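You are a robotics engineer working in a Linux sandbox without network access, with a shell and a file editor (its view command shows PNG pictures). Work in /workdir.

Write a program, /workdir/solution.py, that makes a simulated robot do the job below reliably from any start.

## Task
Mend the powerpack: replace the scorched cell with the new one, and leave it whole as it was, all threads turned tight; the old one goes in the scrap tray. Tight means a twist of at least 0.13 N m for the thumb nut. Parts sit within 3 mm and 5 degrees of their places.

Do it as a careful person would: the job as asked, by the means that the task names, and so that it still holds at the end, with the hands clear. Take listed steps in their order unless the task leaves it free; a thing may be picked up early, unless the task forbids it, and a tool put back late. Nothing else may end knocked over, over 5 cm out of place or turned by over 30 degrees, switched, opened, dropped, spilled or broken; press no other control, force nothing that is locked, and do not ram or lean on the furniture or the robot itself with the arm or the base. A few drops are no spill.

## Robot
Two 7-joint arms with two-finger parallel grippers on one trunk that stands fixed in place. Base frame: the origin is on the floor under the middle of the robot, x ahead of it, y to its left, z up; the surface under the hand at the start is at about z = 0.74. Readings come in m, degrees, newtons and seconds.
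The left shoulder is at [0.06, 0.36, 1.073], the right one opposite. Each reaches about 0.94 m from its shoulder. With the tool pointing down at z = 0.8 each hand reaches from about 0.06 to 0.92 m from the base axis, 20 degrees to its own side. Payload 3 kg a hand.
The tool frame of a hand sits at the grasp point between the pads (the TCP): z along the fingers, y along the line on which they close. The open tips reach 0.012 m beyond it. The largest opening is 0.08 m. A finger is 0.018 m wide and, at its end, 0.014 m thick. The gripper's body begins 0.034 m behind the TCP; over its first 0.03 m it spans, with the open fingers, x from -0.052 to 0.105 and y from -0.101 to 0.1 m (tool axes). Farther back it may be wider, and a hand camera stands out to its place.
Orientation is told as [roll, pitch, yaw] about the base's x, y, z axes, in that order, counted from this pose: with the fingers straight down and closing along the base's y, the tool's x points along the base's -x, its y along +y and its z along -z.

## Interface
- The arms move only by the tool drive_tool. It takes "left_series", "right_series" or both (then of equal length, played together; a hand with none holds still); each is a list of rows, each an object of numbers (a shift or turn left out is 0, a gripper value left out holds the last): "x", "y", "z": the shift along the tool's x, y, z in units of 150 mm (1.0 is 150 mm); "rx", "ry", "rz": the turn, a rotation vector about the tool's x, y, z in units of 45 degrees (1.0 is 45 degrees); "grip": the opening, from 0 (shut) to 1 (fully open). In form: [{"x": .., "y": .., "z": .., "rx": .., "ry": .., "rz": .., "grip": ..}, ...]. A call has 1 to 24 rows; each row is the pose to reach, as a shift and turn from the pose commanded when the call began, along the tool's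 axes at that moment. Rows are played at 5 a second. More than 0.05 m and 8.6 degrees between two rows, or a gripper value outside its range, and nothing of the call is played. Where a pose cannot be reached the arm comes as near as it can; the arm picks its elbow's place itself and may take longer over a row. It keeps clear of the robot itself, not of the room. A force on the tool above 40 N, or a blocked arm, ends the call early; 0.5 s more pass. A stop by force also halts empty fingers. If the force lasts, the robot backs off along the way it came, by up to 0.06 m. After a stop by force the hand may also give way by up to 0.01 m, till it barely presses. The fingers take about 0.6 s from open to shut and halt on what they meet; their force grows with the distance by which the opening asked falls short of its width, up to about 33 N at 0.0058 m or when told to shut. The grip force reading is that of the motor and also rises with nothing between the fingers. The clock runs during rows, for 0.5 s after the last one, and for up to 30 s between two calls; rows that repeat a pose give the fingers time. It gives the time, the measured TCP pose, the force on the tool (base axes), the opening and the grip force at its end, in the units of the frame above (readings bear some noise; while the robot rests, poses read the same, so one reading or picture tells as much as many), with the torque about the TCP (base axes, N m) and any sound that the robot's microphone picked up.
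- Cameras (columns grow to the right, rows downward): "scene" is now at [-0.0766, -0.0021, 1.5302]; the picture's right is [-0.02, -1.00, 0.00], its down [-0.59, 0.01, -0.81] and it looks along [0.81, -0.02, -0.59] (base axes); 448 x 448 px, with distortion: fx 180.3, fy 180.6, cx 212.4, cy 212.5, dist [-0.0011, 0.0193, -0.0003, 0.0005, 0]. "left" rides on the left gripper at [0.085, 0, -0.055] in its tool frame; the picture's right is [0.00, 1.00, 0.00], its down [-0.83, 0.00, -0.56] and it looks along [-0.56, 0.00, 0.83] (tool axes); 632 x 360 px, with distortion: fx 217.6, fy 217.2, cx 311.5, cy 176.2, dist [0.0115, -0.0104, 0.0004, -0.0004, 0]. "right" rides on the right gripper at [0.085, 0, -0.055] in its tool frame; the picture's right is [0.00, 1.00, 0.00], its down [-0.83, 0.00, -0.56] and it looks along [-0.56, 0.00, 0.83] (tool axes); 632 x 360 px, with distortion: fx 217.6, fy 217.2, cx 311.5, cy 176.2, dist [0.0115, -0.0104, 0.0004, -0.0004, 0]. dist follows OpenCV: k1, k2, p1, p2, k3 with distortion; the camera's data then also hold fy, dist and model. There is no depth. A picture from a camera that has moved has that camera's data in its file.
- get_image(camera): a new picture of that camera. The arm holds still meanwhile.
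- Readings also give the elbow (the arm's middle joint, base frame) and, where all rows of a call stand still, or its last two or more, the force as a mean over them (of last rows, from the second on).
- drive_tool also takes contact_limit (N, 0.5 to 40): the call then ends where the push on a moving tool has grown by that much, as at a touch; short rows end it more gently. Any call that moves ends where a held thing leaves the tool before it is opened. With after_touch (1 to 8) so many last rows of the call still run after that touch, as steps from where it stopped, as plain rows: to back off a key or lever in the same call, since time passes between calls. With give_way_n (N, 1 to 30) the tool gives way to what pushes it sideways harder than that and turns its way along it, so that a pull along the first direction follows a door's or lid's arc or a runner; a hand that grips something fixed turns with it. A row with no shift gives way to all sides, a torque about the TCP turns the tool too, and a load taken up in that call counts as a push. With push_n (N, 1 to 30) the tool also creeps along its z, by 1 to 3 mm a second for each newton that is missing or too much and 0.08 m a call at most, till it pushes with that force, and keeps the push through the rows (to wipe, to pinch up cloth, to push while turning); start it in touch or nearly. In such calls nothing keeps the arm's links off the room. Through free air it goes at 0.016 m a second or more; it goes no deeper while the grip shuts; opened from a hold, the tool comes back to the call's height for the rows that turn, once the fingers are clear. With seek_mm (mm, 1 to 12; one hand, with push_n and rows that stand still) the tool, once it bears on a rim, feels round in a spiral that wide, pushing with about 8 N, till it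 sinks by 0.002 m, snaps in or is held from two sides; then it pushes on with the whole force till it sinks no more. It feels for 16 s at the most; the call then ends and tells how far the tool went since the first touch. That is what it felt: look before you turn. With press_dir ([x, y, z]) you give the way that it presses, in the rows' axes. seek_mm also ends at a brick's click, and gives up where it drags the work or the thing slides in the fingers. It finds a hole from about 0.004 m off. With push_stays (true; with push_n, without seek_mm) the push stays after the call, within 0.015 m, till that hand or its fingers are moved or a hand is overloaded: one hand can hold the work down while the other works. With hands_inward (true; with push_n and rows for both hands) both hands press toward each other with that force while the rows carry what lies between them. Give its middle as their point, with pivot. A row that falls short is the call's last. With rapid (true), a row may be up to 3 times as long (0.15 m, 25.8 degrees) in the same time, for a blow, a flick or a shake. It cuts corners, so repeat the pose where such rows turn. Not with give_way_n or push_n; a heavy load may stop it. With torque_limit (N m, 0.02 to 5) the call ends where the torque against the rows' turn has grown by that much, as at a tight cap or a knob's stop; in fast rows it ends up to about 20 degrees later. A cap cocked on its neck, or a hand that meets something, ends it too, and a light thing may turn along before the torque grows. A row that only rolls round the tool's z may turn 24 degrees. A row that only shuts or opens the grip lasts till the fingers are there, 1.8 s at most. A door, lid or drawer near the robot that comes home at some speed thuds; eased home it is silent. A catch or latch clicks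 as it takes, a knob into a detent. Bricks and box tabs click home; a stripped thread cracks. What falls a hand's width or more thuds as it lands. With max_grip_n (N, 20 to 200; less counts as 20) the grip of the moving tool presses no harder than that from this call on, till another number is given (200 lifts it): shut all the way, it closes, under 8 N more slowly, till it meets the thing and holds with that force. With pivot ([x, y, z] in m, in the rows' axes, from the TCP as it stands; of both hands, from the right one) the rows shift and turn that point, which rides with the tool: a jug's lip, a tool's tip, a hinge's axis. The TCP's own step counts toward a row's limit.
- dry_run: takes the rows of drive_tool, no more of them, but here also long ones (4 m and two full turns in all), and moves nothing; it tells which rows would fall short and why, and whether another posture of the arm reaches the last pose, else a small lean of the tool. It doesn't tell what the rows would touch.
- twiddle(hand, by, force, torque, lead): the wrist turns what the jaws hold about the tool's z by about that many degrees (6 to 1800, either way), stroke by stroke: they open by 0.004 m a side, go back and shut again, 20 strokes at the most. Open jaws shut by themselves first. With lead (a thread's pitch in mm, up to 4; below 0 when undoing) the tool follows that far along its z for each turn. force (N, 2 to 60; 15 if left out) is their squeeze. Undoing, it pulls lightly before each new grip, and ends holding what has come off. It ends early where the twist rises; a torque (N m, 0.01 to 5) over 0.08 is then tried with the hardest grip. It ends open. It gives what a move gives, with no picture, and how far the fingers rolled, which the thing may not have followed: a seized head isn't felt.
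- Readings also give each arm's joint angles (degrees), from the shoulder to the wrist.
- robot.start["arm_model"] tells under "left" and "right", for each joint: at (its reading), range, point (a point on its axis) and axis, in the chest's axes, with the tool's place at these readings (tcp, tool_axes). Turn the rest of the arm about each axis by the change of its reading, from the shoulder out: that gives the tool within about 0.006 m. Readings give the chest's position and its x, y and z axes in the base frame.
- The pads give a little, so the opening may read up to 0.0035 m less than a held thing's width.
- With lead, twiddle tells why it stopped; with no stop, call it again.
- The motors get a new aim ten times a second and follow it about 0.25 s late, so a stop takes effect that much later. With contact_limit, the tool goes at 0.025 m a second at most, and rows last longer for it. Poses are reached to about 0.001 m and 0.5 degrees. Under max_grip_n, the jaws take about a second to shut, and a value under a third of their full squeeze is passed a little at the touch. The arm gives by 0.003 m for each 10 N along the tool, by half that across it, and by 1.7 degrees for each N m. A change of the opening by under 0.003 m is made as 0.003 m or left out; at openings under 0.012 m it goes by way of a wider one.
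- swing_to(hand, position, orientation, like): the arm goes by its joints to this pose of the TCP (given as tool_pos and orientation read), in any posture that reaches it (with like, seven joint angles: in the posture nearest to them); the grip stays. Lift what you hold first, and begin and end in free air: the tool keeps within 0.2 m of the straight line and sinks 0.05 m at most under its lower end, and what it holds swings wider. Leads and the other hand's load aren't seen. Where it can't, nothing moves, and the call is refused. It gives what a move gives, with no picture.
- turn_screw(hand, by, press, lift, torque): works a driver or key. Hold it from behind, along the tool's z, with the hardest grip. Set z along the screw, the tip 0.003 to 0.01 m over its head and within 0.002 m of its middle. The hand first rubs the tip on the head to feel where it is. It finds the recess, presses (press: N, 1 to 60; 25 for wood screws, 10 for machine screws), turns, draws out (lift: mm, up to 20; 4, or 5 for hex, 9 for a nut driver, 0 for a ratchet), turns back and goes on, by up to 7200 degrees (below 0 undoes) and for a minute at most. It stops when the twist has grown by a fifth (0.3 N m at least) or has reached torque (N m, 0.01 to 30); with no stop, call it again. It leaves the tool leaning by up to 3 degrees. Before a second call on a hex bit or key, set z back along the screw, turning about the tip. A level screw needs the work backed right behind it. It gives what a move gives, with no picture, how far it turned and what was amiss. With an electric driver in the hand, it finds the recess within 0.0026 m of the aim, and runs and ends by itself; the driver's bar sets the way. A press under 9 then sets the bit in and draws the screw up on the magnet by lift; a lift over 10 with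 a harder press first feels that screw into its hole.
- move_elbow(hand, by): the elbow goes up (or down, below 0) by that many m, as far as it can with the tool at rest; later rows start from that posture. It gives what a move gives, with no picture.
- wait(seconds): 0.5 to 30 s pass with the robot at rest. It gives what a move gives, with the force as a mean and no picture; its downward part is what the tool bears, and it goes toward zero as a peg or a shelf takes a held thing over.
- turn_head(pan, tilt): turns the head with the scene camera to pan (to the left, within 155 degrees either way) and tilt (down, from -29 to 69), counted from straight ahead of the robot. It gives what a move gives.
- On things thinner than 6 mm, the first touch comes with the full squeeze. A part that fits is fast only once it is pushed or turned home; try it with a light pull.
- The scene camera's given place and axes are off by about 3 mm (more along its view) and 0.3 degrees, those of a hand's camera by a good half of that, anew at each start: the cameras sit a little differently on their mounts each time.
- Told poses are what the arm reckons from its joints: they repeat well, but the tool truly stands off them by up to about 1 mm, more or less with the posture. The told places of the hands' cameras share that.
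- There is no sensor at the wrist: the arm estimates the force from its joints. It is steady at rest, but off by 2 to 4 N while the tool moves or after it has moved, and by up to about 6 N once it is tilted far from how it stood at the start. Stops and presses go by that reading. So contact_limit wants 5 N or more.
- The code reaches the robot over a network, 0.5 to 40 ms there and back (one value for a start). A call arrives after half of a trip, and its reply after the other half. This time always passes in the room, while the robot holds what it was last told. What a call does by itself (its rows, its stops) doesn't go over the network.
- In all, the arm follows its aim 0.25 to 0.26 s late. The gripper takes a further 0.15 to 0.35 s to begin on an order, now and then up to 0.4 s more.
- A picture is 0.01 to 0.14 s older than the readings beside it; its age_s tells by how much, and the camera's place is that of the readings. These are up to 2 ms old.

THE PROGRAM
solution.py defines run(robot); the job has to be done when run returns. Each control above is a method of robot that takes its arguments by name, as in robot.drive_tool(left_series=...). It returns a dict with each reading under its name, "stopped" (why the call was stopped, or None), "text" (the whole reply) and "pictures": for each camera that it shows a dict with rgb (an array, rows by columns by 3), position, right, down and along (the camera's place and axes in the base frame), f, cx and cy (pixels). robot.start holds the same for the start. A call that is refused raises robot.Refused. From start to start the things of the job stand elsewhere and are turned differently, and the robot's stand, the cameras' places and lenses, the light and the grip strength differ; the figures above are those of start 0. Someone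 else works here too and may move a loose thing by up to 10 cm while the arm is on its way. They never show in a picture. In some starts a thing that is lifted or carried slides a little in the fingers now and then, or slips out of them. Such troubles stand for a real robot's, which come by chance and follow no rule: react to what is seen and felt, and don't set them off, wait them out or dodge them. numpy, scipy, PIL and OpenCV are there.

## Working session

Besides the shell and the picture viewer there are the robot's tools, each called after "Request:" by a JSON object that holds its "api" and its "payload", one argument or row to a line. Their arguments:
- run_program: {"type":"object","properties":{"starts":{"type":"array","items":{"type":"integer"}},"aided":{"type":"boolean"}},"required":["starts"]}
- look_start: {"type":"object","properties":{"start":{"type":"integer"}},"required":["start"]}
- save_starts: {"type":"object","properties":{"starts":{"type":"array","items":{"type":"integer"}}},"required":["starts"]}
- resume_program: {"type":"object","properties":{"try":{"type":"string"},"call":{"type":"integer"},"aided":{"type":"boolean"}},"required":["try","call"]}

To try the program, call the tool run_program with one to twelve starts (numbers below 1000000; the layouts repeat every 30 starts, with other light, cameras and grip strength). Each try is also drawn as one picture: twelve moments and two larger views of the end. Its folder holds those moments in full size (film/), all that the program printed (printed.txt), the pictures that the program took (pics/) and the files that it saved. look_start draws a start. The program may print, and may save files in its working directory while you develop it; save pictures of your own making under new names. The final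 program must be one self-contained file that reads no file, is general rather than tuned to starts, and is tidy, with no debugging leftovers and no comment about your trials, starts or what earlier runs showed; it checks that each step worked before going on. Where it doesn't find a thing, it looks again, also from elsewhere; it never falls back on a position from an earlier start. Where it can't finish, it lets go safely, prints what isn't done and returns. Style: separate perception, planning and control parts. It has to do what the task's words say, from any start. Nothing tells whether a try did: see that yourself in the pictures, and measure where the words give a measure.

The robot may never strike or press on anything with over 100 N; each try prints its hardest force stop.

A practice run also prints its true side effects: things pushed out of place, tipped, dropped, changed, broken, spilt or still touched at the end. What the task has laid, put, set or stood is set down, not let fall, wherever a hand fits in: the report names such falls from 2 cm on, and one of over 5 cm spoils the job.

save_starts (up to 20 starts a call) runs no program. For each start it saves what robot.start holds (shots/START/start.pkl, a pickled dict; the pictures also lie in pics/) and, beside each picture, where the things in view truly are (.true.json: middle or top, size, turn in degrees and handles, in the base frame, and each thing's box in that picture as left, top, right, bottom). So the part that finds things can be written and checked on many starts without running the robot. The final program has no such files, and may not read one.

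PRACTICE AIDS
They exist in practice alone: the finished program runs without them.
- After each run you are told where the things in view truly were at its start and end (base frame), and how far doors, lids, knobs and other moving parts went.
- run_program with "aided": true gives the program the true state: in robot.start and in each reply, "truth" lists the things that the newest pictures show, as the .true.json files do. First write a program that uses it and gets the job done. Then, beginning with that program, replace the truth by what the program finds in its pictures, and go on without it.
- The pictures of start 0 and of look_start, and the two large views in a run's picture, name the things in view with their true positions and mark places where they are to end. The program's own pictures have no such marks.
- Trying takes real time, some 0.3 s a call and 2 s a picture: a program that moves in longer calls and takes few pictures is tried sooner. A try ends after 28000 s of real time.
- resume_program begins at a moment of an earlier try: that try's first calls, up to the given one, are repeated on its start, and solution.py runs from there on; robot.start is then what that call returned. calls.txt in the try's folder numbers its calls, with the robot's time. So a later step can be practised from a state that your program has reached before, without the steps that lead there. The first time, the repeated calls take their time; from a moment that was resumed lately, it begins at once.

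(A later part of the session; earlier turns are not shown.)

```bash
cd /workdir; cat src/50_job.py | tail -n +331
```

```text
            return False
        if not thing.period and self.tray.pose is not None and self.tray.contains(thing, pose):
            eye = view.placed()[0]
            pose[:3] += (eye - pose[:3]) * TRAY_FLOOR / (eye[2] - pose[2])
        if thing.period and thing.pose is not None and not pose[3:5].any():
            pose[5] = nearest_turn(pose[5], thing.pose[5], thing.period)
        thing.pose, thing.lost = pose, False
        return True

    def search(self, thing):
        """Looks for the thing from one viewpoint after the other, the nearest to its last place first;
        tells whether it was found. What may be the pack or a fallen thing has to bear a close look."""
        former, viewpoints, ruled_out = thing.pose, VIEWPOINTS, []
        last = self.pack.pose if former is None else former
        if last is not None:
            close = [at(*last[:2], 0.96, yaw=yaw) for yaw in (90, 0, 180) if thing.strayed and reaches("right", last)]
            viewpoints = close + sorted(VIEWPOINTS, key=lambda pose: apart(to_base(pose, [0.03, 0.0, 0.0]), last))
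        thing.lost = True
        for viewpoint in viewpoints:
            view = self.look_from(viewpoint)
            while len(ruled_out) < 8 and self.sight(thing, view, ruled_out=ruled_out):
                seen = thing.middle
                if not (thing.strayed or thing is self.pack) or self.bears_close_look(thing):
                    return True
                ruled_out.append(seen)
                thing.pose, thing.lost = former, True
        return False

    def bears_close_look(self, thing):
        seen = thing.middle
        side = next((side for side in SHOULDERS if reaches(side, seen)), None)
        if side is None:
            return False
        self.use(side)
        there = any(self.sight(thing, self.look_from(self.close_by(thing, yaw)), seen) for yaw in (WRISTS[side], 0))
        self.use("right")
        return there

    def find(self, thing):
        if not self.search(thing):
            raise Unfinished(f"the {thing.name} is not to be seen")

    def close_in(self, thing, viewpoint):
        """Looks at the thing from the viewpoint for its pose, till it is seen where it was expected;
        from higher up if it does not show from there although it has not moved."""
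        higher = 0.0
        for _ in range(5):
            expected, view = thing.but(), self.look_from(viewpoint() + at(z=higher))
            if self.sight(thing, view, expected.middle):
                if apart(thing.middle, expected.middle) < 0.012 and abs(tilt(thing.pose) - tilt(expected.pose)) < 45:
                    return view
                continue
            thing.strayed = thing in self.loose
            if self.hand is self.left or not self.search(thing):
                break
            higher += 0.025 * (apart(thing.middle, expected.middle) < 0.012)
        thing.lost = True
        raise Mishap(f"the {thing.name} is not seen in one place")

    def check_hold(self):
        """Looks how the held thing sits in the fingers."""
        hand = self.hand
        hand.check_fingers()
        if tilt(hand.hold) < LEAN / 2:
            hand.hold = read_hold(hand.look(), hand.held, hand.hold)

    # ---- handling

    def take_off(self, thing, seat):
        """Lifts the thing from its seat on the pack."""
        pose = compose(self.pack.pose, seat)
        self.hand.reach(hand_over(thing, pose, self.pack.pose[5]), thing.width + FINGER_ROOM)
        self.hand.take(thing, pose)
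        self.hand.lift(0.04)

    def pick(self, thing, seat=None):
        """Picks the thing up with the right hand straight over it. Where that cannot be done, it is
        first brought to a free place, and stood up, turned over or turned round."""
        for _ in range(8):
            self.pick_up(thing, seat)
            hold = self.hand.hold
            central = abs(hold[0]) < 0.01
            wrong_way = thing.period and tilt(hold) < 90 and abs(nearest_turn(hold[5] - seat[5], 0, 360)) > 90
            if self.hand is self.right and central and tilt(hold) < LEAN / 2 and not wrong_way:
                return
            if thing.period and central and tilt(hold) > 180 - LEAN / 2:
                self.hand_across()
            self.park(turn=wrong_way)
            self.let_go()
        raise Mishap(f"the {thing.name} does not come to lie as it is needed")

    def use(self, side):
        """Works on with this hand; the other one goes out of its way."""
        if side != self.hand.side:
            self.hand.rest()
            self.hand = self.left if side == "left" else self.right

    def pick_up(self, thing, seat):
        """Picks the thing up with the hand that gets at it best.
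        One that has fallen where it cannot be gripped is dragged out for the next try."""

        def grip(sides):
            side, pose = self.table.grip(thing, sides, seat)
            if side is None:
                self.drag_out(thing)
                raise Mishap(f"the {thing.name} lay where the fingers could not grip it")
            return side, pose

        def viewpoint():
            pose = grip([hand.side])[1]
            return self.table.vantage(thing, hand.side, at(*thing.middle[:2], pose[2] + thing.look_at - 0.02, yaw=pose[5]))

        self.use(grip(SHOULDERS)[0])
        hand = self.hand
        view = self.close_in(thing, viewpoint)
        if thing is self.lid and tilt(thing.pose) < 45:
            thing.pose = lettered_way(view, thing.pose)
        pose, hand_pose = thing.pose, grip([hand.side])[1]
        try:
            hand.reach(hand_pose, opening_for(thing, relative(hand_pose, pose)))
            hand.take(thing, pose)
        except Mishap:
            if thing.strayed:
                self.drag_out(thing)
            raise
        hand.lift(0.012)
        if thing is self.lid and self.frame.pose is None and not self.pack.frame:
            self.look_for_frame(at(*pose[:2], TABLE, yaw=pose[5]))

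    def look_for_frame(self, place):
        """Looks whether the frame has stayed at the place from which the lid was lifted."""
        sureness, pose = recognise(self.look_beside(place, self.pack.pose), self.frame, place)
        if sureness >= SURE:
            self.frame.pose = pose

    def drag_out(self, thing):
        """Presses the shut fingers on the thing and draws it a little way toward the open table."""
        side, pose, shift = self.table.dragging(thing)
        thing.lost = True
        if side is None or thing.floor > TABLE + 0.02:
            return
        self.use(side)
        self.hand.travel(pose + at(z=0.02), 0.0)
        if self.hand.lower(TABLE + 0.018, 0.003):
            self.hand.drag(shift)
            thing.pose = thing.pose + shift
        self.hand.lift(0.02)

    def hand_across(self):
        """Passes the held thing to the other hand, which grips it from the far side and so has it turned over."""
        giver, thing = self.hand, self.hand.held
        taker = self.left if giver is self.right else self.right
        giver.travel(MEETING + at(yaw=WRISTS[giver.side]))
        pose = compose(giver.pose, giver.hold)
        hand_pose = at(*to_base(pose, [0.0, 0.0, thing.hold_at - 0.002]) - (0.0, 0.0, 0.035), pitch=MEETING[4], yaw=WRISTS[taker.side])
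        taker.travel(compose(hand_pose, at(z=0.06)), thing.width + FINGER_ROOM)
        try:
            taker.move(hand_pose, step=0.01)
            giver.check_fingers()
            taker.take(thing, pose)
            giver.release()
            self.hand = taker
        finally:
            idle = giver if self.hand is taker else taker
            idle.move(compose(idle.aim, at(z=0.06)), step=0.01)
            idle.rest()
        taker.travel(at(*MEETING[:2], MEETING[2] - 0.05, pitch=LEAN, yaw=WRISTS[taker.side]))

    def park(self, turn=False):
        """Sets the held thing down on a free place by the pack; with `turn`, a quarter turn further."""
        hand, thing = self.hand, self.hand.held
        hand.rise()
        view = self.look()
        for _ in range(12):
            place = self.table.parking(hand, self.pack.pose - at(x=0.14), turn)
            if place is None:
                break
            if self.table.still_free(view, thing, place):
                hand.tried.append(place)
                self.set_down(place)
                self.close_in(thing, partial(self.close_by, thing, hand.aim[5]))
                thing.strayed = tilt(thing.pose) > 5
                return
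        raise Unfinished(f"there is no free place for the {thing.name}")

    def set_down(self, pose):
        hand, thing = self.hand, self.hand.held
        hand.travel(hand.placing(pose) + at(z=0.04))
        self.check_hold()
        hand_pose = hand.placing(pose)
        hand.travel(hand_pose + at(z=0.02))
        over = (hand.lower(hand_pose[2] - 0.008) or hand_pose[2]) - hand_pose[2]
        if over > 0.014:
            raise Mishap(f"something is in the way of the {thing.name}")
        hand.release()
        on_frame = thing is self.lid and self.frame.pose is None and abs(over - FRAME_HEIGHT) < 0.003
        thing.pose = settled(thing, pose) + at(z=FRAME_HEIGHT * on_frame)
        hand.lift(0.03)

    def seat(self, place, entry, tolerance):
        """Puts the held thing into its place on the pack; it begins to go in at the height `entry`."""
        hand, thing, pack = self.hand, self.hand.held, self.pack
        sureness, pose = recognise(self.look_beside(pack.pose, hand.pose), pack, pack.pose, (4, 3, 2))
        if sureness < SURE or apart(pose, pack.pose) > 0.003:
            raise Mishap("the pack is no longer where it was")
        hand.travel(hand.placing(compose(pack.pose, place)) + at(z=CLEAR_HEIGHT - TABLE - place[2]))
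        for offset in self.FEELING:
            self.check_hold()
            hand_pose = hand.placing(compose(pack.pose, place + at(*offset)))
            hand.settle(hand_pose + at(z=entry + 0.004 - place[2]))
            touch = hand.lower(hand_pose[2] - 0.007)
            if touch is not None and touch < hand_pose[2] + tolerance:
                hand.release()
                return
            hand.move_level(hand_pose[2] + entry + 0.004 - place[2], 0.006)
        raise Mishap(f"the {thing.name} does not go into its place")

    def reach_nut(self, end):
        rise = self.pack.nuts[end] if self.pack.nuts[end] > 0.002 else 0.0
        seat = compose(self.pack.pose, at(end * STUD_X, 0.0, NUT_SEAT + min(rise, THREAD_LENGTH)))
        self.hand.reach(hand_over(Nut, seat, 90), Nut.width + 0.01)

    def turn_nut(self, end, angle, torque):
        """Turns the nut between the fingers by the angle at most; gives the reason if that stopped.
        After each round the nut is drawn back to where it was at first, since turning drags the pack."""
        hand, stopped = self.hand, ""
        anchor = to_base(self.home, [end * STUD_X, 0.0, 0.0])
        for _ in range(5):
            if stopped or abs(angle) < 45 or hand.pose[2] < TABLE + NUT_SEAT + Nut.hold_at - 0.003:
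                break
            stopped = hand.twiddle(float(np.clip(angle, -1080, 1080)), torque)
            angle -= hand.rolled
            if "come off" not in stopped and 0.0015 < apart(hand.pose, anchor) < 0.04:
                hand.pinch(Nut.width)
                hand.move(at(*anchor[:2], hand.aim[2], yaw=hand.aim[5]), step=0.002)
        return stopped

    def let_go(self):
        """Sets down what the hand still holds and leaves it open and clear."""
        hand = self.hand
        hand.check_fingers()
        if hand.held:
            self.park()
        elif hand.gap < 0.028:
            hand.set_opening(0.032)
        hand.rise()
        self.use("right")
        if self.right.wrung:
            self.right.rest()


def run(robot):
    job = Job(robot)
    try:
        job.work()
    except Unfinished as reason:
        print(f"Stopped: {reason}.")
    finally:
        job.leave()
    undone = [what for what, _ in job.to_do()]
    print("Not done: " + "; ".join(undone) + "." if undone else "The powerpack is mended.")
```

```bash
cd /workdir; cat src/30_plan.py
```

```text
# ======================================================================== planning

SHOULDERS, SHOULDER_HEIGHT = {"right": (0.06, -0.36), "left": (0.06, 0.36)}, 1.073
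WRISTS = {"right": 90.0, "left": -90.0}
LEAST_REACH, REACH, SHOULDER_ROOM, WRIST_RANGE = 0.28, 0.77, 0.22, 120.0
ARM_LENGTH, WRIST_OFFSET, HAND_LENGTH = 0.688, 0.088, 0.207
RESTS = {"right": at(0.35, -0.50, 1.10), "left": at(0.35, 0.58, 1.10)}
VIEWPOINTS = ([at(x, y, 1.06) for x, y in ((0.40, -0.10), (0.40, 0.20), (0.56, 0.20), (0.56, -0.10))]
              + [at(x, y, 1.06, yaw=180) for x, y in ((0.58, -0.10), (0.58, 0.15), (0.42, 0.20), (0.42, -0.10))]
              + [at(0.55, 0.20, 1.06, yaw=90), at(0.68, 0.0, 1.06, yaw=90), at(0.50, -0.30, 1.06)])
MEETING = at(0.42, 0.0, 1.0, pitch=-80.0)
CLEAR_HEIGHT = TABLE + 0.125
FULL_OPENING, FINGER_ROOM = 0.08, 0.017
LEAN = 20.0
LEANS = LEAN * np.array([0.0, 1.0, -1.0, 1.5, 2.0])


def reaches(side, place):
    """Whether the arm gets to the place, and keeps off the other arm's shoulder there."""
    own, other = (apart(place, np.multiply(SHOULDERS[side], (1, sign))) for sign in (1, -1))
    return (own >= LEAST_REACH) & (own <= REACH) & (other >= SHOULDER_ROOM)


def turns_to(side, yaw):
    """Whether the wrist can take this yaw."""
    return abs(nearest_turn(yaw - WRISTS[side], 0, 360)) <= WRIST_RANGE


def can_take(side, pose):
    """Whether the arm can take this pose close over the table. A flat hand has to point toward the arm's shoulder."""
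    wrist, shoulder = to_base(pose, [0.0, 0.0, HAND_LENGTH]), to_own(pose, [*SHOULDERS[side], SHOULDER_HEIGHT])
    stretch = np.hypot(np.linalg.norm(shoulder[:2]) - WRIST_OFFSET, shoulder[2] - HAND_LENGTH)
    inward = apart(pose, SHOULDERS[side]) - apart(wrist, SHOULDERS[side])
    return (reaches(side, pose) and reaches(side, wrist) and stretch < ARM_LENGTH and turns_to(side, pose[5])
            and (pose[4] < 2.5 * LEAN or inward < -0.06))


def yaws_near(side, wanted):
    """Yaws that the wrist can take, the nearest to the wanted one first."""
    return sorted(WRISTS[side] + np.arange(-WRIST_RANGE, WRIST_RANGE + 1, 15.0), key=lambda yaw: abs(yaw - wanted))


def hand_points(opening):
    """Points on the hand, in its own frame: the fingers, the body, the camera with its mount, and the wrist."""
    parts = [lattice([-0.009, 0.009], [side * (opening / 2 + out) for side in ENDS for out in (0.0, thickness)], [z])
             for z, thickness in ((-0.012, 0.014), (0.008, 0.02), (0.028, 0.028))]
    across = np.linspace(-0.104, 0.104, 22)
    parts += [lattice([-0.026, -0.009, 0.009, 0.026], across, [0.03]), lattice([-0.033, 0.033], across, np.linspace(0.045, 0.125, 7))]
    parts += [lattice([x], [-0.022, -0.007, 0.007, 0.022], [z]) for x, z in (
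        (-0.108, 0.07), (-0.1, 0.057), (-0.089, 0.044), (-0.078, 0.05), (-0.067, 0.057), (-0.055, 0.065), (-0.043, 0.074),
        (0.04, 0.04), (0.054, 0.04), (0.054, 0.062), (0.054, 0.084))]
    return np.concatenate(parts + [ring(0.05, 0.12), ring(0.06, 0.16), ring(0.065, 0.2)])


def hand_over(thing, pose, yaw):
    """The hand's pose at which it holds the upright thing."""
    return at(pose[0], pose[1], pose[2] + thing.hold_at, yaw=yaw)


def leaning(pose, pitch):
    """The hand's pose, leaning so that the ends of the pads stay where they are and as high as they are."""
    tilted = at(*pose[:3], pitch=pitch, yaw=pose[5])
    tips = to_base(tilted, [[-0.009, 0.0, -0.012], [0.009, 0.0, -0.012]])
    return tilted + at(*0.005 * turned(*tilted[3:])[:2, 2], pose[2] - 0.012 - tips[:, 2].min())


def at_stud(pack_pose, end):
    """The pose over this stud of the pack at which a hand has its camera away from the other stud."""
    return compose(pack_pose, at(end * STUD_X, yaw=90 * (1 + end)))


def standing_up(thing, yaw):
    """The hand's pose at which it holds a fallen thing so that it can stand it up."""
    waist = to_base(thing.pose, [0.0, 0.0, thing.waist])
    return leaning(at(*waist[:2], thing.floor + Thing.hold_at, yaw=yaw), thing.leans[0])


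def along(thing):
    """Places on the middle line of a thing, from its middle outward."""
    offsets = (0.0, 0.03, -0.03, 0.055, -0.055) if thing.period else (0.0,)
    return [at(*thing.middle + x * turned(*thing.pose[3:])[:, 0]) for x in offsets]


def grips(thing, side, seat):
    """The poses at which a hand can pick the thing up, in groups, the best first: straight over it, or,
    if it has fallen over, leaning so that it can be stood up."""
    pose, groups, any_yaw = thing.pose, [], yaws_near(side, WRISTS[side])
    if thing.period:
        if 40 < tilt(pose) < 140:
            return []
        depth = np.ptp(to_base(at(roll=pose[3]), thing.hull)[:, 2]) / 2
        spots = [spot + at(z=thing.hold_at - depth) for spot in along(thing)]
        turns = [pose[5] - seat[5] + np.array([0, 180])]
    elif tilt(pose) < 45:
        spots, turns = [hand_over(thing, pose, 0.0)], [any_yaw]
    else:
        lying = tilt(pose) < 135
        groups = [[standing_up(thing, yaw) for yaw in ([pose[5]] if lying else any_yaw)]]
        spots = [at(*thing.middle[:2], thing.floor + Thing.hold_at)]
        turns = [pose[5] + np.array(yaws) for yaws in ([0, 180, 90, 270], [25, -25, 155, 205])] if lying else [any_yaw]
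    groups += [[leaning(spot + at(yaw=yaw), pitch) for yaw in yaws] for yaws in turns for pitch in LEANS for spot in spots]
    return [[grip for grip in group if can_take(side, grip)] for group in groups]


def attitudes(hand, turn):
    """The ways to set the held thing down, the best first, as poses over the origin. A round thing is
    stood up as far as the hand can lean, and left to tip the last few degrees by itself."""
    thing, axes = hand.held, turned(*hand.hold[3:])

    def resting(pitch):
        hand_pose = hand.placing(at(pitch=pitch))
        return at(z=TABLE + hand.lowest(hand_pose) - hand_pose[2], pitch=pitch)

    if thing.period:
        pitch = 0.0 if axes[2, 2] > 0 else -180.0
        yaws = hand.aim[5] + (0.0 if axes[1, 1] > 0 else 180.0) + np.array([-90, 90] if turn else [0, -90, 90])
    else:
        most = nearest_turn(np.degrees(np.arctan2(axes[0, 2], axes[2, 2])), -90, 360) + thing.leans[1]
        pitches = [min(most, rest) for rest in (0.0, -90.0, -180.0) if axes[1, 1] > 0.95 and most > rest - 17]
        pitch = next((pitch for pitch in pitches if thing.but(pose=resting(pitch)).floor < TABLE + 0.005), -90.0)
        yaws = sorted(np.arange(0, 360, 30), key=lambda yaw: abs(nearest_turn(yaw - hand.aim[5], 0, 360)))
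    return [resting(pitch) + at(yaw=yaw) for yaw in yaws]


def settled(thing, pose):
    """The pose in which the thing comes to rest on the table from this one."""
    level = at(*pose[:2], pitch=nearest_turn(0.0, pose[4], 90), yaw=pose[5])
    return level + at(z=TABLE - to_base(level, thing.hull)[:, 2].min())


def span(thing, hold):
    """The size of a thing between the fingers at this hold."""
    return np.ptp(to_base(hold, thing.hull)[:, 1])


def opening_for(thing, hold):
    return min(span(thing, hold) + FINGER_ROOM, FULL_OPENING)


class Table:
    """A map of the table: where it was seen bare, and how high it is built up elsewhere.
    It is `charted` where it was seen bare or by a thing of the job at some time."""

    STEP = 0.004
    XS, YS = np.arange(0.16, 0.96, STEP), np.arange(-0.6, 0.7, STEP)
    POINTS = lattice(XS, YS, [TABLE])
    MARGINS = ((0.05, 0.016), (0.028, 0.016), (0.014, 0.016), (0.014, 0.0))

    def __init__(self, things):
        self.things = things
        self.bare = np.zeros((len(self.XS), len(self.YS)), bool)
        self.charted = self.bare.copy()

    def note(self, view):
        self.bare |= (view.share("bare", self.POINTS[:, None]) > 0.7).reshape(self.bare.shape)
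        sure = self._known([thing for thing in self.things if thing.strayed]) > 0
        self.charted |= self.bare | ndimage.binary_dilation(sure, iterations=3)

    def still_free(self, view, thing, pose):
        """Whether the view shows the table bare where the thing is to lie; what is not, is noted."""
        room = ndimage.distance_transform_edt(~self._footprint(to_base(pose, thing.hull))) * self.STEP < 0.012
        taken = room & (view.share("wood", self.POINTS[:, None]) < 0.3).reshape(self.bare.shape)
        if taken.sum() < 6:
            return True
        self.bare &= ~taken
        return False

    def _cells(self, points):
        cells = np.rint((points[:, :2] - self.POINTS[0, :2]) / self.STEP)
        return np.clip(cells, 0, np.array(self.bare.shape) - 1).astype(np.int32)

    def _footprint(self, points):
        return cv2.fillConvexPoly(np.zeros(self.bare.shape, np.uint8), cv2.convexHull(self._cells(points)[:, ::-1].copy()), 1) > 0

    def _known(self, without=()):
        heights = np.zeros(self.bare.shape)
        for thing in (thing for thing in self.things if thing.pose is not None and thing not in without):
            for hull in (to_base(thing.pose, points) for points in thing.relief):
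                heights = np.maximum(heights, self._footprint(hull) * (hull[:, 2].max() - TABLE))
        return ndimage.maximum_filter(heights, 3)

    def _edge(self):
        """The row of the map at which the table begins; the floor in front of it may look like it."""
        ahead = self.bare[:, np.abs(self.YS) < 0.15].mean(axis=1) > 0.7
        return np.argmax(ndimage.binary_opening(ahead, iterations=3))

    def heights(self, without=()):
        """How high things stand. What is neither bare nor known counts as the higher the broader it is."""
        strange = ~self.bare & ~ndimage.binary_dilation(self._known() > 0, iterations=2)
        strange[:self._edge()] = False
        guessed = np.minimum(0.015 + 1.4 * self.STEP * ndimage.distance_transform_edt(strange), 0.28) * strange
        return np.maximum(self._known(without), guessed)

    def _depth(self, heights, points):
        return max(0.0, float((heights[tuple(self._cells(points).T)] + TABLE - points[:, 2]).max()))

    def overlap(self, heights, hand_pose, opening):
        """How deep the hand would reach into what stands on the table."""
        return self._depth(heights, to_base(hand_pose, hand_points(opening)))

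    def freest(self, hand_poses, opening, without=()):
        """The first of these poses among those that leave the hand the most room."""
        heights = self.heights(without)
        return min(hand_poses, key=lambda pose: round(self.overlap(heights, pose, opening), 3))

    def grip(self, thing, sides, seat):
        """The side and the pose of the hand that gets at the thing best; None if no hand does."""
        heights = self.heights((thing,))
        maps = [ndimage.maximum_filter(heights, size) for size in (7, 3, 1)]
        for allowed, side in product((0.002, 0.009), sides):
            for group in grips(thing, side, seat):
                for built_up, pose in product(maps, group):
                    if self.overlap(built_up, pose, opening_for(thing, relative(pose, thing.pose))) < allowed:
                        return side, pose
        return None, None

    def vantage(self, thing, side, wanted):
        """The pose nearest to the wanted one at which the hand is free and its camera has the thing in sight;
        a nut must not mirror anything there."""
        heights, top = self.heights((thing,)), to_base(thing.pose, thing.hull)
        ways = np.array([(1, 1, 1), (-1, -1, 1)][:1 + isinstance(thing, Nut)])[:, None, None]

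        def hindrance(pose):
            rays = top + np.linspace(0.1, 1.0, 19)[:, None, None] * (to_base(pose, View.EYE) - top) * ways
            return round(self.overlap(heights, pose - at(z=0.01), FULL_OPENING), 3), round(self._depth(heights, rays.reshape(-1, 3)), 2)

        yaws = [wanted[5]] + yaws_near(side, nearest_turn(wanted[5], WRISTS[side], 360))
        return min((at(*wanted[:2], wanted[2] + up, yaw=yaw) for up in (0.0, 0.04, 0.08) for yaw in yaws if turns_to(side, yaw)), key=hindrance)

    def places(self, thing, near=None, radius=0.16, ruled_out=()):
        """The places at which to look for the thing; after a fall it can only be where nothing else stood."""
        wanted = (self.charted.ravel() | (not thing.strayed)) & (self.POINTS[:, 0] >= self.XS[self._edge()])
        if near is not None:
            wanted &= apart(self.POINTS, near) < radius
        for place in ruled_out:
            wanted &= apart(self.POINTS, place) > 0.015
        return self.POINTS[wanted]

    def admits(self, thing, pose):
        """Whether the thing can be at this pose. Much looks like a fallen nut, so that has to be
        all on charted ground, and not where the other nut is."""
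        if not (thing.strayed and isinstance(thing, Nut)):
            return True
        nuts = [other.middle for other in self.others(thing) if isinstance(other, Nut)]
        for pack in (other for other in self.others(thing) if isinstance(other, Pack)):
            nuts += [to_base(pack.pose, [end * STUD_X, 0.0, NUT_SEAT + NUT_HEIGHT / 2]) for end in pack.nuts]
        alone = all(np.linalg.norm(nut - thing.but(pose=pose).middle) > 0.014 for nut in nuts)
        return alone and self.charted[self._footprint(to_base(pose, thing.hull))].mean() > 0.7

    def others(self, thing):
        return [other for other in self.things if other is not thing and other.pose is not None and not other.lost]

    def _room(self, thing):
        """How far each place is from the nearest one that is not free for the thing."""
        free = self.bare & (self._known((thing,)) == 0)
        free[:self._edge()] = False
        return self.STEP * ndimage.distance_transform_edt(free)

    def lies_free(self, thing):
        return thing.floor < TABLE + 0.012 and self._room(thing)[self._footprint(to_base(thing.pose, thing.hull))].min() > 0.008

    def parking(self, hand, near, turn):
        """A free place for the held thing from which it can be picked up again: near the given one,
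        and best with nothing but the bare table on the way there. The margins around the thing and
        around the hand are as wide as the table allows."""
        thing, side = hand.held, hand.side
        room, ways = self._room(thing), attitudes(hand, turn)
        outline = np.concatenate([thing.hull, border(*np.ptp(thing.hull[:, :2], axis=0), 0.0)]) if thing.period else thing.hull
        for margin, hand_margin in self.MARGINS:
            heights = ndimage.maximum_filter(self.heights(), 1 + round(2 * hand_margin / self.STEP))
            points = self.POINTS[(room.ravel() > margin + thing.width / 2) & (self.POINTS[:, 0] > 0.33)][::3]
            points = points[reaches("right", points) & reaches(side, points)]
            for place in hand.tried:
                points = points[apart(points, place) > 0.03]
            routes = (points + share * (hand.aim[:3] - points) for share in np.linspace(0.1, 0.6, 6))
            crowding = sum(np.maximum(0.03 - room[tuple(self._cells(route).T)], 0.0) for route in routes)
            for point, way in product(points[np.argsort(apart(points, near) + crowding)], ways):
                pose = way + at(*point[:2])
                if room[tuple(self._cells(to_base(pose, outline)).T)].min() > margin and can_take(side, hand.placing(pose)):
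                    left = thing.but(pose=settled(thing, pose))
                    next_grip = [standing_up(left, pose[5] + play) for play in (-12, 12) if not thing.period and tilt(left.pose) > 45]
                    if all(can_take("right", grip) for grip in next_grip) and all(
                            self.overlap(heights, grip, thing.width + 2 * FINGER_ROOM) < 0.002 for grip in [hand.placing(pose), *next_grip]):
                        return pose
        return None

    def dragging(self, thing):
        """The side of the hand, its pose with the fingertips on top of the thing, and the shift
        that drags the thing toward the open table; None if no hand gets there."""
        heights, room = self.heights((thing,)), self._room(thing)
        ease = np.where(room > 0, np.minimum(room, 0.05), -0.1)
        covered = self.POINTS[self._footprint(to_base(thing.pose, thing.hull)).ravel()]
        shift = max((at(*way) for way in ring(0.09, 0.0, count=24)),
                    key=lambda way: sum(ease[tuple(self._cells(covered + share * way[:3]).T)].sum() for share in (0.2, 0.4, 0.7, 1.0)))
        top = to_base(thing.pose, thing.hull)[:, 2].max() + 0.012
        tall = ndimage.maximum_filter(heights * (heights > 0.028), 5)
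        for side, spot, pitch in product(SHOULDERS, along(thing), LEANS):
            for pose in (leaning(at(*spot[:2], top, yaw=yaw), pitch) for yaw in yaws_near(side, WRISTS[side])):
                slipped_off = pose + at(z=TABLE + 0.012 - top)
                if can_take(side, pose) and can_take(side, pose + shift) and self.overlap(heights, pose, 0.0) < 0.002 and all(
                        self.overlap(tall, slipped_off + share * shift, 0.0) < 0.002 for share in np.linspace(0, 1, 8)):
                    return side, pose, shift
        return None, None, None
```

```bash
cd /workdir; cat src/20_percept.py; cat dev/hook.py; cp -r src old/src13
```

```text
# ====================================================================== perception

SURE = 0.4


def ramp(values, low, high):
    return np.clip((values - low) / (high - low), 0.0, 1.0)


class View:
    """One picture of a hand camera, taken with the hand at `frame`. `mount` is the shift and the turn,
    in its own axes, by which the camera is off its told place on the hand."""

    EYE = np.array([-0.085, 0.0, 0.055])
    AXES = np.array([[0.0, 1.0, 0.0], [0.82687, 0.0, 0.56239], [0.56239, 0.0, -0.82687]])

    def __init__(self, picture, frame, mount, gap):
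        self.frame, self.mount = frame.copy(), mount.copy()
        self.focal = np.array([picture["f"], picture.get("fy", picture["f"])])
        self.centre = np.array([picture["cx"], picture["cy"]]) - 0.5
        self.lens = picture.get("dist", [0.0] * 5)
        rgb = np.asarray(picture["rgb"], np.float32)
        self.clear = self._beside_fingers(rgb.shape[:2], gap)
        self._read_colours(rgb)

    def _beside_fingers(self, size, gap):
        clear = np.ones(size, np.uint8)
        inner = gap / 2 * self.focal[0] / 0.118 - 5
        for side in (-1, 1):
            corners = np.array([(inner, 52), (inner + 58, 52), (inner + 175, 190), (inner + 20, 190), (inner, 125)])
            cv2.fillPoly(clear, [np.int32(self.centre + corners * (side, 1))], 0)
        clear[:2], clear[-14:], clear[:, :2], clear[:, -2:] = 0, 0, 0, 0
        return clear.astype(np.float32)

    def _read_colours(self, rgb):
        """Traits (for edges) and shares from 0 to 1 (for areas), with the wood as the colour standard."""
        smooth = cv2.GaussianBlur(rgb, (0, 0), 0.7)
        r, g, b = np.log(smooth + 8).transpose(2, 0, 1)
        wood = (r - g > 0.05) & (r - g < 0.4) & (g - b > 0.2) & (g - b < 0.8) & (g > np.log(70)) & (self.clear > 0)
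        if wood.mean() > 0.03:
            smooth *= np.array([190.0, 156.0, 103.0], np.float32) / np.median(smooth[wood], axis=0)
        red, green, blue = smooth.transpose(2, 0, 1)
        r, g, b = np.log(smooth + 8).transpose(2, 0, 1)
        self.traits = {"dark": -red, "pale": 1.5 * blue - 0.6 * red, "green": 1.6 * (green - 0.8 * red - 0.2 * blue),
                       "red": 1.5 * (red - 1.25 * green), "gold": red - blue, "grey": -150 * np.ptp([r, g, b], axis=0)}
        self.traits["shiny"] = self.traits["grey"] + self.traits["pale"] / 2
        brightest = smooth.max(axis=2)
        self.shares = {
            "dark": ramp(brightest, 115, 85) * ramp(r - g, 0.45, 0.3) * ramp(g - r, 0.3, 0.15),
            "pale": ramp(blue, 65, 95) * ramp(r - b, 0.38, 0.22) * ramp(np.abs(r - g), 0.25, 0.15),
            "steel": ramp(blue, 30, 45) * ramp(r - b, 0.47, 0.37) * ramp(np.abs(r - g), 0.25, 0.15),
            "hole": ramp(ndimage.grey_closing(b, 9) - b, 0.05, 0.15),
            "green": ramp(g - r, -0.04, 0.1) * ramp(g - b, 0.1, 0.22),
            "red": np.maximum(ramp(r - g, 0.5, 0.75) * ramp(g - b, 0.45, 0.3), ramp(r - g, 0.26, 0.36) * ramp(g - b, 0.22, 0.14)),
            "orange": ramp(r - g, 0.44, 0.56) * ramp(g - b, 0.24, 0.34),
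            "brown": ramp(brightest, 115, 90) * ramp(r - g, 0.15, 0.28) * ramp(g - b, 0.1, 0.25),
            "rust": ramp(brightest, 165, 140) * ramp(r - g, 0.26, 0.36) * ramp(r - g, 0.75, 0.6) * ramp(g - b, 0.15, 0.25),
            "wood": ramp(r - g, 0.04, 0.1) * ramp(r - g, 0.42, 0.34) * ramp(g - b, 0.16, 0.24) * ramp(g - b, 0.85, 0.75)
            * ramp(green, 50, 65),
        }
        unlike_wood = np.minimum(np.hypot(r - g - 0.19, g - b - 0.39), 0.3)
        self.traits["foreign"] = 250 * unlike_wood * (1 - self.shares["red"]) - 0.4 * red
        self.shares["ground"] = np.maximum(self.shares["wood"], self.shares["red"])
        self.shares["table"] = self.shares["wood"] * ramp(green, 90, 100)
        true_wood = ramp(np.abs(g - b - 0.435), 0.18, 0.11) * ramp(np.abs(r - g - 0.21), 0.11, 0.065)
        self.shares["bare"] = ndimage.minimum_filter(self.shares["table"] * true_wood, 3)

    def in_hand(self):
        """The same view, in the frame of the hand."""
        twin = copy.copy(self)
        twin.frame = at()
        return twin

    def without(self, points):
        """The same view, less what lies within the outline of these points."""
        twin = copy.copy(self)
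        twin.clear = self.clear * ~self.silhouette(points, 4)
        return twin

    def placed(self, change=0.0):
        """The camera's place and its axes (as rows), with a change of its mount."""
        mount = self.mount + change
        return to_base(self.frame, self.EYE + mount[:3] @ self.AXES), turned(*mount[3:]) @ self.AXES @ turned(*self.frame[3:]).T

    def project(self, points, change=0.0):
        eye, axes = self.placed(change)
        local = (points - eye) @ axes.T
        depth = np.maximum(local[..., 2], 1e-4)
        x, y = np.clip(local[..., 0] / depth, -1.7, 1.7), np.clip(local[..., 1] / depth, -1.1, 1.1)
        k1, k2, p1, p2, k3 = self.lens
        r2 = x * x + y * y
        radial = 1 + r2 * (k1 + r2 * (k2 + r2 * k3))
        bent = np.stack([x * radial + 2 * p1 * x * y + p2 * (r2 + 2 * x * x),
                         y * radial + p1 * (r2 + 2 * y * y) + 2 * p2 * x * y], axis=-1)
        return bent * self.focal + self.centre

    @staticmethod
    def sample(image, pixels):
        if pixels.size == 0:
            return np.zeros(pixels.shape[:-1], np.float32)
        grid = pixels.astype(np.float32).reshape(pixels.shape[0], -1, 2)
        return cv2.remap(image, grid, None, cv2.INTER_LINEAR, borderValue=0).reshape(pixels.shape[:-1])

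    def share(self, colour, points, in_view=0.45):
        """How much of a colour (or "no" colour) shows at each set of points; nan where too few are in view."""
        u, v = np.moveaxis(np.rint(self.project(points)).astype(int), -1, 0)
        pixels = np.clip(v, 0, self.clear.shape[0] - 1), np.clip(u, 0, self.clear.shape[1] - 1)
        seen = self.clear[pixels]
        share = (self._shown(colour, pixels) * seen).sum(axis=-1) / np.maximum(seen.sum(axis=-1), 1)
        return np.where(seen.mean(axis=-1) > in_view, share, np.nan)

    def _shown(self, colour, pixels):
        share = self.shares[colour.removeprefix("no ")][pixels]
        return 1 - share if colour.startswith("no ") else share

    def silhouette(self, points, grown=0):
        """The pixels within the outline of these points, grown by so many."""
        mask = np.zeros(self.clear.shape, np.uint8)
        cv2.fillConvexPoly(mask, cv2.convexHull(np.int32(np.rint(self.project(points) * 8))), 1, shift=3)
        return cv2.dilate(mask, cv2.getStructuringElement(cv2.MORPH_ELLIPSE, (2 * grown + 1,) * 2)) > 0

    def halo(self, colour, points):
        """How much of a colour shows just outside the outline of these points."""
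        around = self.silhouette(points, 5) & ~self.silhouette(points, 2) & (self.clear > 0)
        return float(self._shown(colour, around).mean()) if around.any() else 0.0


class Edges:
    """The outline of a shape in one view, and where the picture shows it within `reach` pixels."""

    FAINT, STRONG = 3.0, 12.0

    def __init__(self, view, shape, pose, change, reach):
        self.view = view
        eye = view.placed(change)[0]
        own_eye = to_own(pose, eye)
        found = []
        for solid in (solid for solid in shape if solid.trait):
            points, along, outward = solid.outline(own_eye)
            seen = np.ones(len(points), bool)
            for other in (other for other in shape if other is not solid and other.high > other.low):
                seen &= ~other.hides(own_eye, points, 0.0008 if solid.high <= other.low + 1e-6 or other.trait is None else -0.0003)
            pixels, ahead, beside = (view.project(to_base(pose, points + 1e-4 * way), change) for way in (0, along, outward))
            normal = unit((ahead - pixels)[:, ::-1] * (1, -1))
            normal *= np.sign((normal * (beside - pixels)).sum(axis=1))[:, None]
            seen &= view.sample(view.clear, pixels) > 0.99
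            length = np.linalg.norm(ahead - pixels, axis=1) * Solid.SPACING / 1e-4
            offset, strength = self._search(view.traits[solid.trait], pixels[seen], normal[seen], reach)
            found.append((points[seen], pixels[seen], normal[seen], offset, strength, np.clip(length[seen] / 2, 0.1, 1.0)))
        self.points, self.pixels, self.normal, self.offset, self.strength, self.size = map(np.concatenate, zip(*found))

    def _search(self, trait, pixels, normal, reach):
        steps = np.arange(-reach - 1.5, reach + 1.6, 0.5)
        line = pixels[:, None] + steps[:, None] * normal[:, None]
        aside = normal[:, None, ::-1] * (1, -1)
        inside = self.view.sample(self.view.clear, line) > 0.99
        profile = sum(self.view.sample(trait, line + shift * aside) for shift in (-1, 0, 1)) / 3
        fall = (profile[:, :-4] - profile[:, 4:]) / 2 * (inside[:, :-4] & inside[:, 4:])
        steps = steps[2:-2]
        peak = (fall[:, 1:-1] >= fall[:, :-2]) & (fall[:, 1:-1] > fall[:, 2:])
        merit = np.sqrt(np.maximum(fall[:, 1:-1], 0)) * peak * (1 - 0.5 * (steps[1:-1] / reach) ** 2)
        best, rows = merit.argmax(axis=1) + 1, np.arange(len(pixels))
        before, top, after = (fall[rows, best + shift] for shift in (-1, 0, 1))
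        offset = steps[best] + 0.25 * (before - after) / np.minimum(before - 2 * top + after, -1e-6)
        return np.clip(offset, -reach, reach), ramp(top, self.FAINT, self.STRONG) * (merit[rows, best - 1] > 0)

    def misfit(self, pose, change):
        moved = self.view.project(to_base(pose, self.points), change) - self.pixels
        return (moved * self.normal).sum(axis=1) - self.offset


class Fit:
    """The pose at which a shape's outline lies on the edges of the views.

    `free` tells how far each part of the pose may be from the guess, `mount_free` the same for the
    camera's mount. `support` is the share of the outline that the pictures bear out."""

    NUDGE = np.array([1e-4] * 3 + [0.02] * 3 + [1e-4] * 3 + [0.02] * 3)

    def __init__(self, views, shape, guess, free=Thing.play, mount_free=(0,) * 6, reaches=(9, 6, 4, 3, 2)):
        start = np.concatenate([guess, np.zeros(6)])
        spread = np.concatenate([free, mount_free]).astype(float)
        state, used = start.copy(), np.flatnonzero(spread)
        for reach in (*reaches, None):
            edges = [Edges(view, shape, state[:6], state[6:], reach or 2) for view in views]
            strength, size = (np.concatenate([getattr(e, name) for e in edges]) for name in ("strength", "size"))

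            def misfit(values):
                return np.concatenate([e.misfit(values[:6], values[6:]) for e in edges])

            error = misfit(state)
            if reach is None or not len(error) or not len(used):
                continue
            slopes = np.stack([(misfit(state + self.NUDGE * np.eye(12)[k]) - error) / self.NUDGE[k] for k in used], axis=1)
            slopes, off, step = slopes * spread[used], (state - start)[used] / spread[used], np.zeros(len(used))
            for width in reach * np.array([2.0, 1.2, 0.8, 0.6, 0.6]):
                weight = strength * size * np.clip(1 - ((error + slopes @ step) / width) ** 2, 0, 1) ** 2
                weighted = slopes.T * weight
                step = -np.linalg.solve(weighted @ slopes + np.eye(len(used)), weighted @ error + off)
            state[used] += step * spread[used]
        self.pose, self.mount_change, self.edges = state[:6], state[6:], edges
        self.seen = float(size.sum())
        self.support = float((size * np.sqrt(strength) * (np.abs(error) < 1.2)).sum() / max(self.seen, 8.0))


def marked_poses(view, thing, places):
    """The best few poses over these places of the table at which the view shows the thing's marks."""
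    marks, (height, pitch) = thing.marks, thing.rest
    colour, least, points = marks[0]
    anchor = points.mean(axis=0) * (bool(pitch), 0, 1)
    anchors = np.column_stack([places, np.full(len(places), height + (turned(0.0, pitch, 0.0) @ anchor)[2])])
    anchors = anchors[view.share(colour, anchors[:, None] + points[::3] * 0.3 - anchor * 0.3) >= least / 2]
    (period, count), found, kept = (360, 12) if pitch == -90 else (thing.period, 4), [], []
    for yaw in np.arange(0, period, 7.5) if period else [0.0]:
        axes = turned(0.0, pitch, yaw)
        origins, score = anchors - axes @ anchor, np.zeros(len(anchors))
        for mark_colour, mark_least, mark_points in marks:
            share = view.share(mark_colour, origins[:, None] + mark_points @ axes.T)
            origins, score = origins[share >= mark_least], (score + share)[share >= mark_least]
        found += [(score[k], at(*origins[k], 0.0, pitch, yaw)) for k in np.argsort(-score)[:60]]
    for _, pose in sorted(found, key=lambda entry: -entry[0]):
        if len(kept) < count and all(apart(pose, other) > 0.009 or abs(pose[5] - other[5]) > 20 for other in kept):
            kept.append(pose)
    return kept


def recognise(view, thing, guess, reaches=(9, 6, 4, 3, 2)):
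    """How surely the view shows the thing near the guessed pose (0: not at all), and its pose there."""
    fit = Fit([view], thing.shape, guess, thing.play, reaches=reaches)
    short = (any(view.share(colour, to_base(fit.pose, points)) < least for colour, least, points in thing.marks)
             or not all(view.share(colour, to_base(fit.pose, points), 0.8) >= least for colour, least, points in thing.details))
    halo = view.halo(thing.surround, to_base(fit.pose, thing.hull))
    return (0.0 if short or fit.seen < 8 or halo < 0.3 else thing.trust * fit.support * np.sqrt(halo)), fit.pose


def open_places(view, state, places, others):
    """Those of the places at which the thing can lie in this state, and where the view does not show
    one of the others that may be taken for it."""
    height = state.rest[0]
    if height < TABLE + HOLDER_TOP:
        alike = [other for other in others if isinstance(other, Pack) or not (state.period or other.period)]
        for other, hull in ((other, hull) for other in alike for hull in other.relief):
            view = view.without(to_base(other.pose, hull))
    else:
        pack = next((other for other in others if isinstance(other, Pack) and other.lid != bool(state.period)), None)
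        if pack is None:
            return places[:0]
        places = places[(np.abs(to_own(pack.pose, places)[:, :2]) < (0.078, 0.024)).all(axis=1)]
    return places[~np.isnan(view.share("wood", places[:, None] + (0.0, 0.0, height + 0.012 - TABLE)))]


def detect(view, thing, places, others):
    """The sure sights of the thing over these places of the table, as `recognise` gives them, the surest first."""
    sights = []
    for state in thing.states():
        guesses = marked_poses(view, state, open_places(view, state, places, others)[:, :2])
        if guesses and thing.pose is not None and not thing.lost and np.allclose(thing.pose[[2, 4]], state.rest):
            guesses.append(thing.pose)
        sights += [recognise(view, state, guess, (6, 4, 3, 2)) for guess in guesses]
    for sureness, pose in sorted(sights, key=lambda sight: -sight[0]):
        if sureness < SURE:
            return
        if thing.strayed and thing.underside and shows_underside(view, thing, pose):
            pose = at(*to_base(pose, [0.0, 0.0, thing.hull[:, 2].max()]), -pose[3], pose[4] - 180, pose[5])
        yield sureness, pose


def shows_underside(view, thing, pose):
    return Fit([view], thing.underside, pose, (0.003, 0.004, 0, 0, 0, 2), reaches=(5, 4, 3, 2)).support > 0.6


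def read_pack(view, pack):
    """The pack as the view shows it at its pose, with what is on it."""
    seen = max(pack.states(), key=lambda state: recognise(view, state, pack.pose, (3, 2))[0])
    if seen.lid:
        rises = {end: read_nut(view, pack.pose, end) for end in ENDS}
        seen.nuts = {end: rise for end, rise in rises.items() if rise is not None}
    elif not seen.frame:
        seen.cells = read_sockets(view, pack.pose)
    seen.pose = Fit([view], seen.shape, pack.pose, reaches=(3, 2)).pose
    return seen


def read_nut(view, pack_pose, end):
    """How high the nut at this end stands above its seat; None if there is none."""
    seat = compose(pack_pose, at(end * STUD_X, 0.0, NUT_SEAT))
    fit = Fit([view], nut_shape(trait="pale"), seat + at(z=0.003), (0.0004, 0.0004, 0.01, 0, 0, 0), reaches=(6, 4, 3, 2))
    there = fit.support > 0.4 and view.share("pale", to_base(fit.pose, ring(0.0068, NUT_HEIGHT))) > 0.5
    return fit.pose[2] - seat[2] if there else None


def read_sockets(view, pack_pose):
    """For each socket that holds a cell, whether that is scorched."""
    cells = {}
    for socket, x in enumerate(SOCKET_X):
        core = to_base(pack_pose, lattice([x - 0.003, x, x + 0.003], [0.0], np.linspace(0.026, 0.04, 6)))
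        top = to_base(pack_pose, ring(0.006, SOCKET_FLOOR + CELL_TOP, x))
        if view.share("green", core) > 0.3 and view.share("pale", top) > 0.4:
            cells[socket] = False
        elif view.share("brown", core) > 0.35:
            cells[socket] = True
    return cells


def frame_shows(view, pack_pose):
    """Whether a low view from the side shows the frame under the lid."""
    side = np.sign(to_own(pack_pose, view.placed()[0])[1]) * Frame.width / 2
    bands = [lattice(np.linspace(-0.06, 0.06, 25), [side], [FRAME_SEAT + z]) for z in (0.0, 0.0015, 0.003, 0.0045)]
    return np.nanmax(view.share("orange", to_base(pack_pose, np.array(bands)))) > 0.3


def lettered_way(view, lid_pose):
    """The lid's pose, turned so that the lettering is on the side of its +x."""
    strokes, ways = ndimage.white_tophat(view.traits["pale"], 7), [lid_pose, compose(lid_pose, at(yaw=180))]
    return max(ways, key=lambda pose: view.sample(strokes, view.project(to_base(pose, Lid.LETTERING))).mean())


def read_hold(view, thing, hold):
    """The pose of a held thing in the frame of the hand: the former one, unless it has clearly slid."""
    firm = (0.0003, 0.0005, 0.0002, 0, 0, 0)
    free = (0.004, 0.0005, 0.003, 0.5, 5, 2) if thing.period else (0.0003, 0.0005, 0.004, 0, 0, 0)
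    stayed = Fit([view.in_hand()], thing.shape, hold, firm, reaches=(2,))
    slid = Fit([view.in_hand()], thing.shape, hold, free, reaches=(16, 11, 7, 4, 3, 2))
    moved = np.abs(to_base(slid.pose, thing.hull) - to_base(hold, thing.hull)).max()
    return slid.pose if moved > 0.0015 and slid.support > max(stayed.support + 0.15, 0.45) else hold




# ---- development hooks
import traceback as _tb, json as _json, sys as _sys, time as _time, builtins as _bi
_LOG=[]; _T=[0.0]; _OUT=open('trace.txt','w')
def say(*a):
    _bi.print('%6.1f'%_T[0],*a,file=_OUT,flush=True)
def print(*a): say('PRINT',*a); _bi.print(*a)
np.set_printoptions(suppress=True,linewidth=200,precision=2)
def _f(p): return 'None' if p is None else '[%.1f %.1f %.1f | %.1f %.1f %.1f]'%(p[0]*1e3,p[1]*1e3,p[2]*1e3,*p[3:])
class _Spy:
    def __init__(s,r): s.r=r; s.start=r.start; s.Refused=r.Refused; s.n=0; s.truth=None
    def __getattr__(s,name):
        def call(**k):
            s.n+=1
            rep=getattr(s.r,name)(**k)
            if 't' in rep: _T[0]=rep['t']
            if 'right_joint angles' in rep: s.joints={k:rep[k+'_joint angles'] for k in ('left','right')}
            st=rep.get('stopped')
            if st and 'as much as was asked' not in st and name!='twiddle': say('  #%d STOP'%s.n,name,st[:150],rep.get('right_tool_pos'),rep.get('right_force'),rep.get('right_finger_gap'))
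            if name=='twiddle': say('  #%d twiddle'%s.n,k['by'],k.get('torque'),'->',rep.get('fingers rolled'),rep[k['hand']+'_tool_pos'],rep[k['hand']+'_orientation'],st)
            extra=[l for l in rep.get('text','').split('\n') if any(w in l for w in ('sound','heard','thud','click','crack','short'))]
            if extra: say('  #%d'%s.n,extra)
            if name=='get_image':
                t=rep.get('truth'); s.truth=(t['things'] if isinstance(t,dict) else t) or []
            return rep
        return call
_look=Hand.look
def _look2(self):
    v=_look(self); r=self.robot
    _LOG.append(dict(n=r.n,joints=r.joints[self.side],side=self.side,pose=self.pose.tolist(),mount=self.mount.tolist(),gap=self.gap,truth=r.truth,t=_T[0],held=self.held and self.held.name,hold=None if self.hold is None else self.hold.tolist(),by=[f.name for f in _tb.extract_stack()[::-1][1:8] if f.name!='g']))
    _json.dump(_LOG,open('log.json','w')); _look2.spy=r
    return v
Hand.look=_look2
_NAMES={'powerpack':'powerpack base','lid':'contact lid','frame':'cell frame'}
def _true(name,pose):
    c=[x for x in (_look2.spy.truth or []) if x['name']==_NAMES.get(name,name) and 'centre' in x]
    if not c or pose is None: return ''
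    x=min(c,key=lambda x:np.hypot(x['centre'][0]-pose[0],x['centre'][1]-pose[1])); return 'true %s yaw %s tilt %s'%(x['centre'],x['yaw'],x.get('tilt'))
def _wrap(cls,name,after=None):
    f=getattr(cls,name)
    def g(self,*a,**k):
        if after is None: say('#%d'%self.hand.robot.n,name,*[getattr(x,'name',None) or (_f(x) if isinstance(x,np.ndarray) else x if not callable(x) else '') for x in a])
        r=f(self,*a,**k)
        if after: after(self,r,*a)
        return r
    setattr(cls,name,g)
for _n in ('remove_nut','remove_lid','remove_frame','scrap_old','insert_new','replace_frame','replace_lid','replace_nut','tighten_nut','snug_nut','check_tray','search','pick_up','set_down','seat','straighten','drag_out','hand_across','clear_away'):
    if hasattr(Job,_n): _wrap(Job,_n)
_wrap(Hand,'rest',lambda s,r:s.side=='right' and say('  #%d rest'%s.robot.n,s.robot.joints[s.side],_f(s.pose)))
_wrap(Job,'inspect',lambda s,r:say('  #%d pack'%s.hand.robot.n,_f(s.pack.pose),'lid' if s.pack.lid else 'frame' if s.pack.frame else ''.join('x' if s.pack.cells.get(k) else 'o' if k in s.pack.cells else '-' for k in range(4)),{k:round(float(v)*1e3,1) for k,v in s.pack.nuts.items()},_true('powerpack',s.pack.pose)))
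_wrap(Job,'sight',lambda s,r,t,*a:(t is not s.pack or not r) and say('  #%d sight'%s.hand.robot.n,t.name,r,_f(t.pose),_true(t.name,t.pose)))
_wrap(Job,'calibrate',lambda s,r:say('  mount',_f(s.hand.mount),'seat',_f(s.lid_seat)))
_wrap(Job,'seat_lid',lambda s,r:say('  frame shows',s.pack.frame))
_wrap(Table,'still_free',lambda s,r,v,t,p:r or say('  not free',_f(p)))
_wrap(Hand,'lower',lambda s,r,h,*a:r and say('  #%d touch %.1f over %.1f'%(s.robot.n,(r-h)*1e3,h*1e3),_f(s.pose)))
_wrap(Hand,'take',lambda s,r,*a:say('  #%d take'%s.robot.n,s.side[0],s.gap,_f(s.hold),'hand %.0f %.0f'%(s.pose[4],s.pose[5])))
_rh=read_hold
def read_hold(view,thing,hold):
    h=_rh(view,thing,hold); w=compose(view.frame,h); c=to_base(w,[0,0,{'lid':0.0075,'frame':0.0045,'thumb nut':0.0065}.get(thing.name,0.033)])
    say('  #%d hold'%_look2.spy.n,'same' if h is hold else 'SLID',_f(h),'centre',(c*1e3).round(1),_true(thing.name,w)); return h
_run=run
def run(robot):
    try: _run(_Spy(robot))
    finally: say('end')
```

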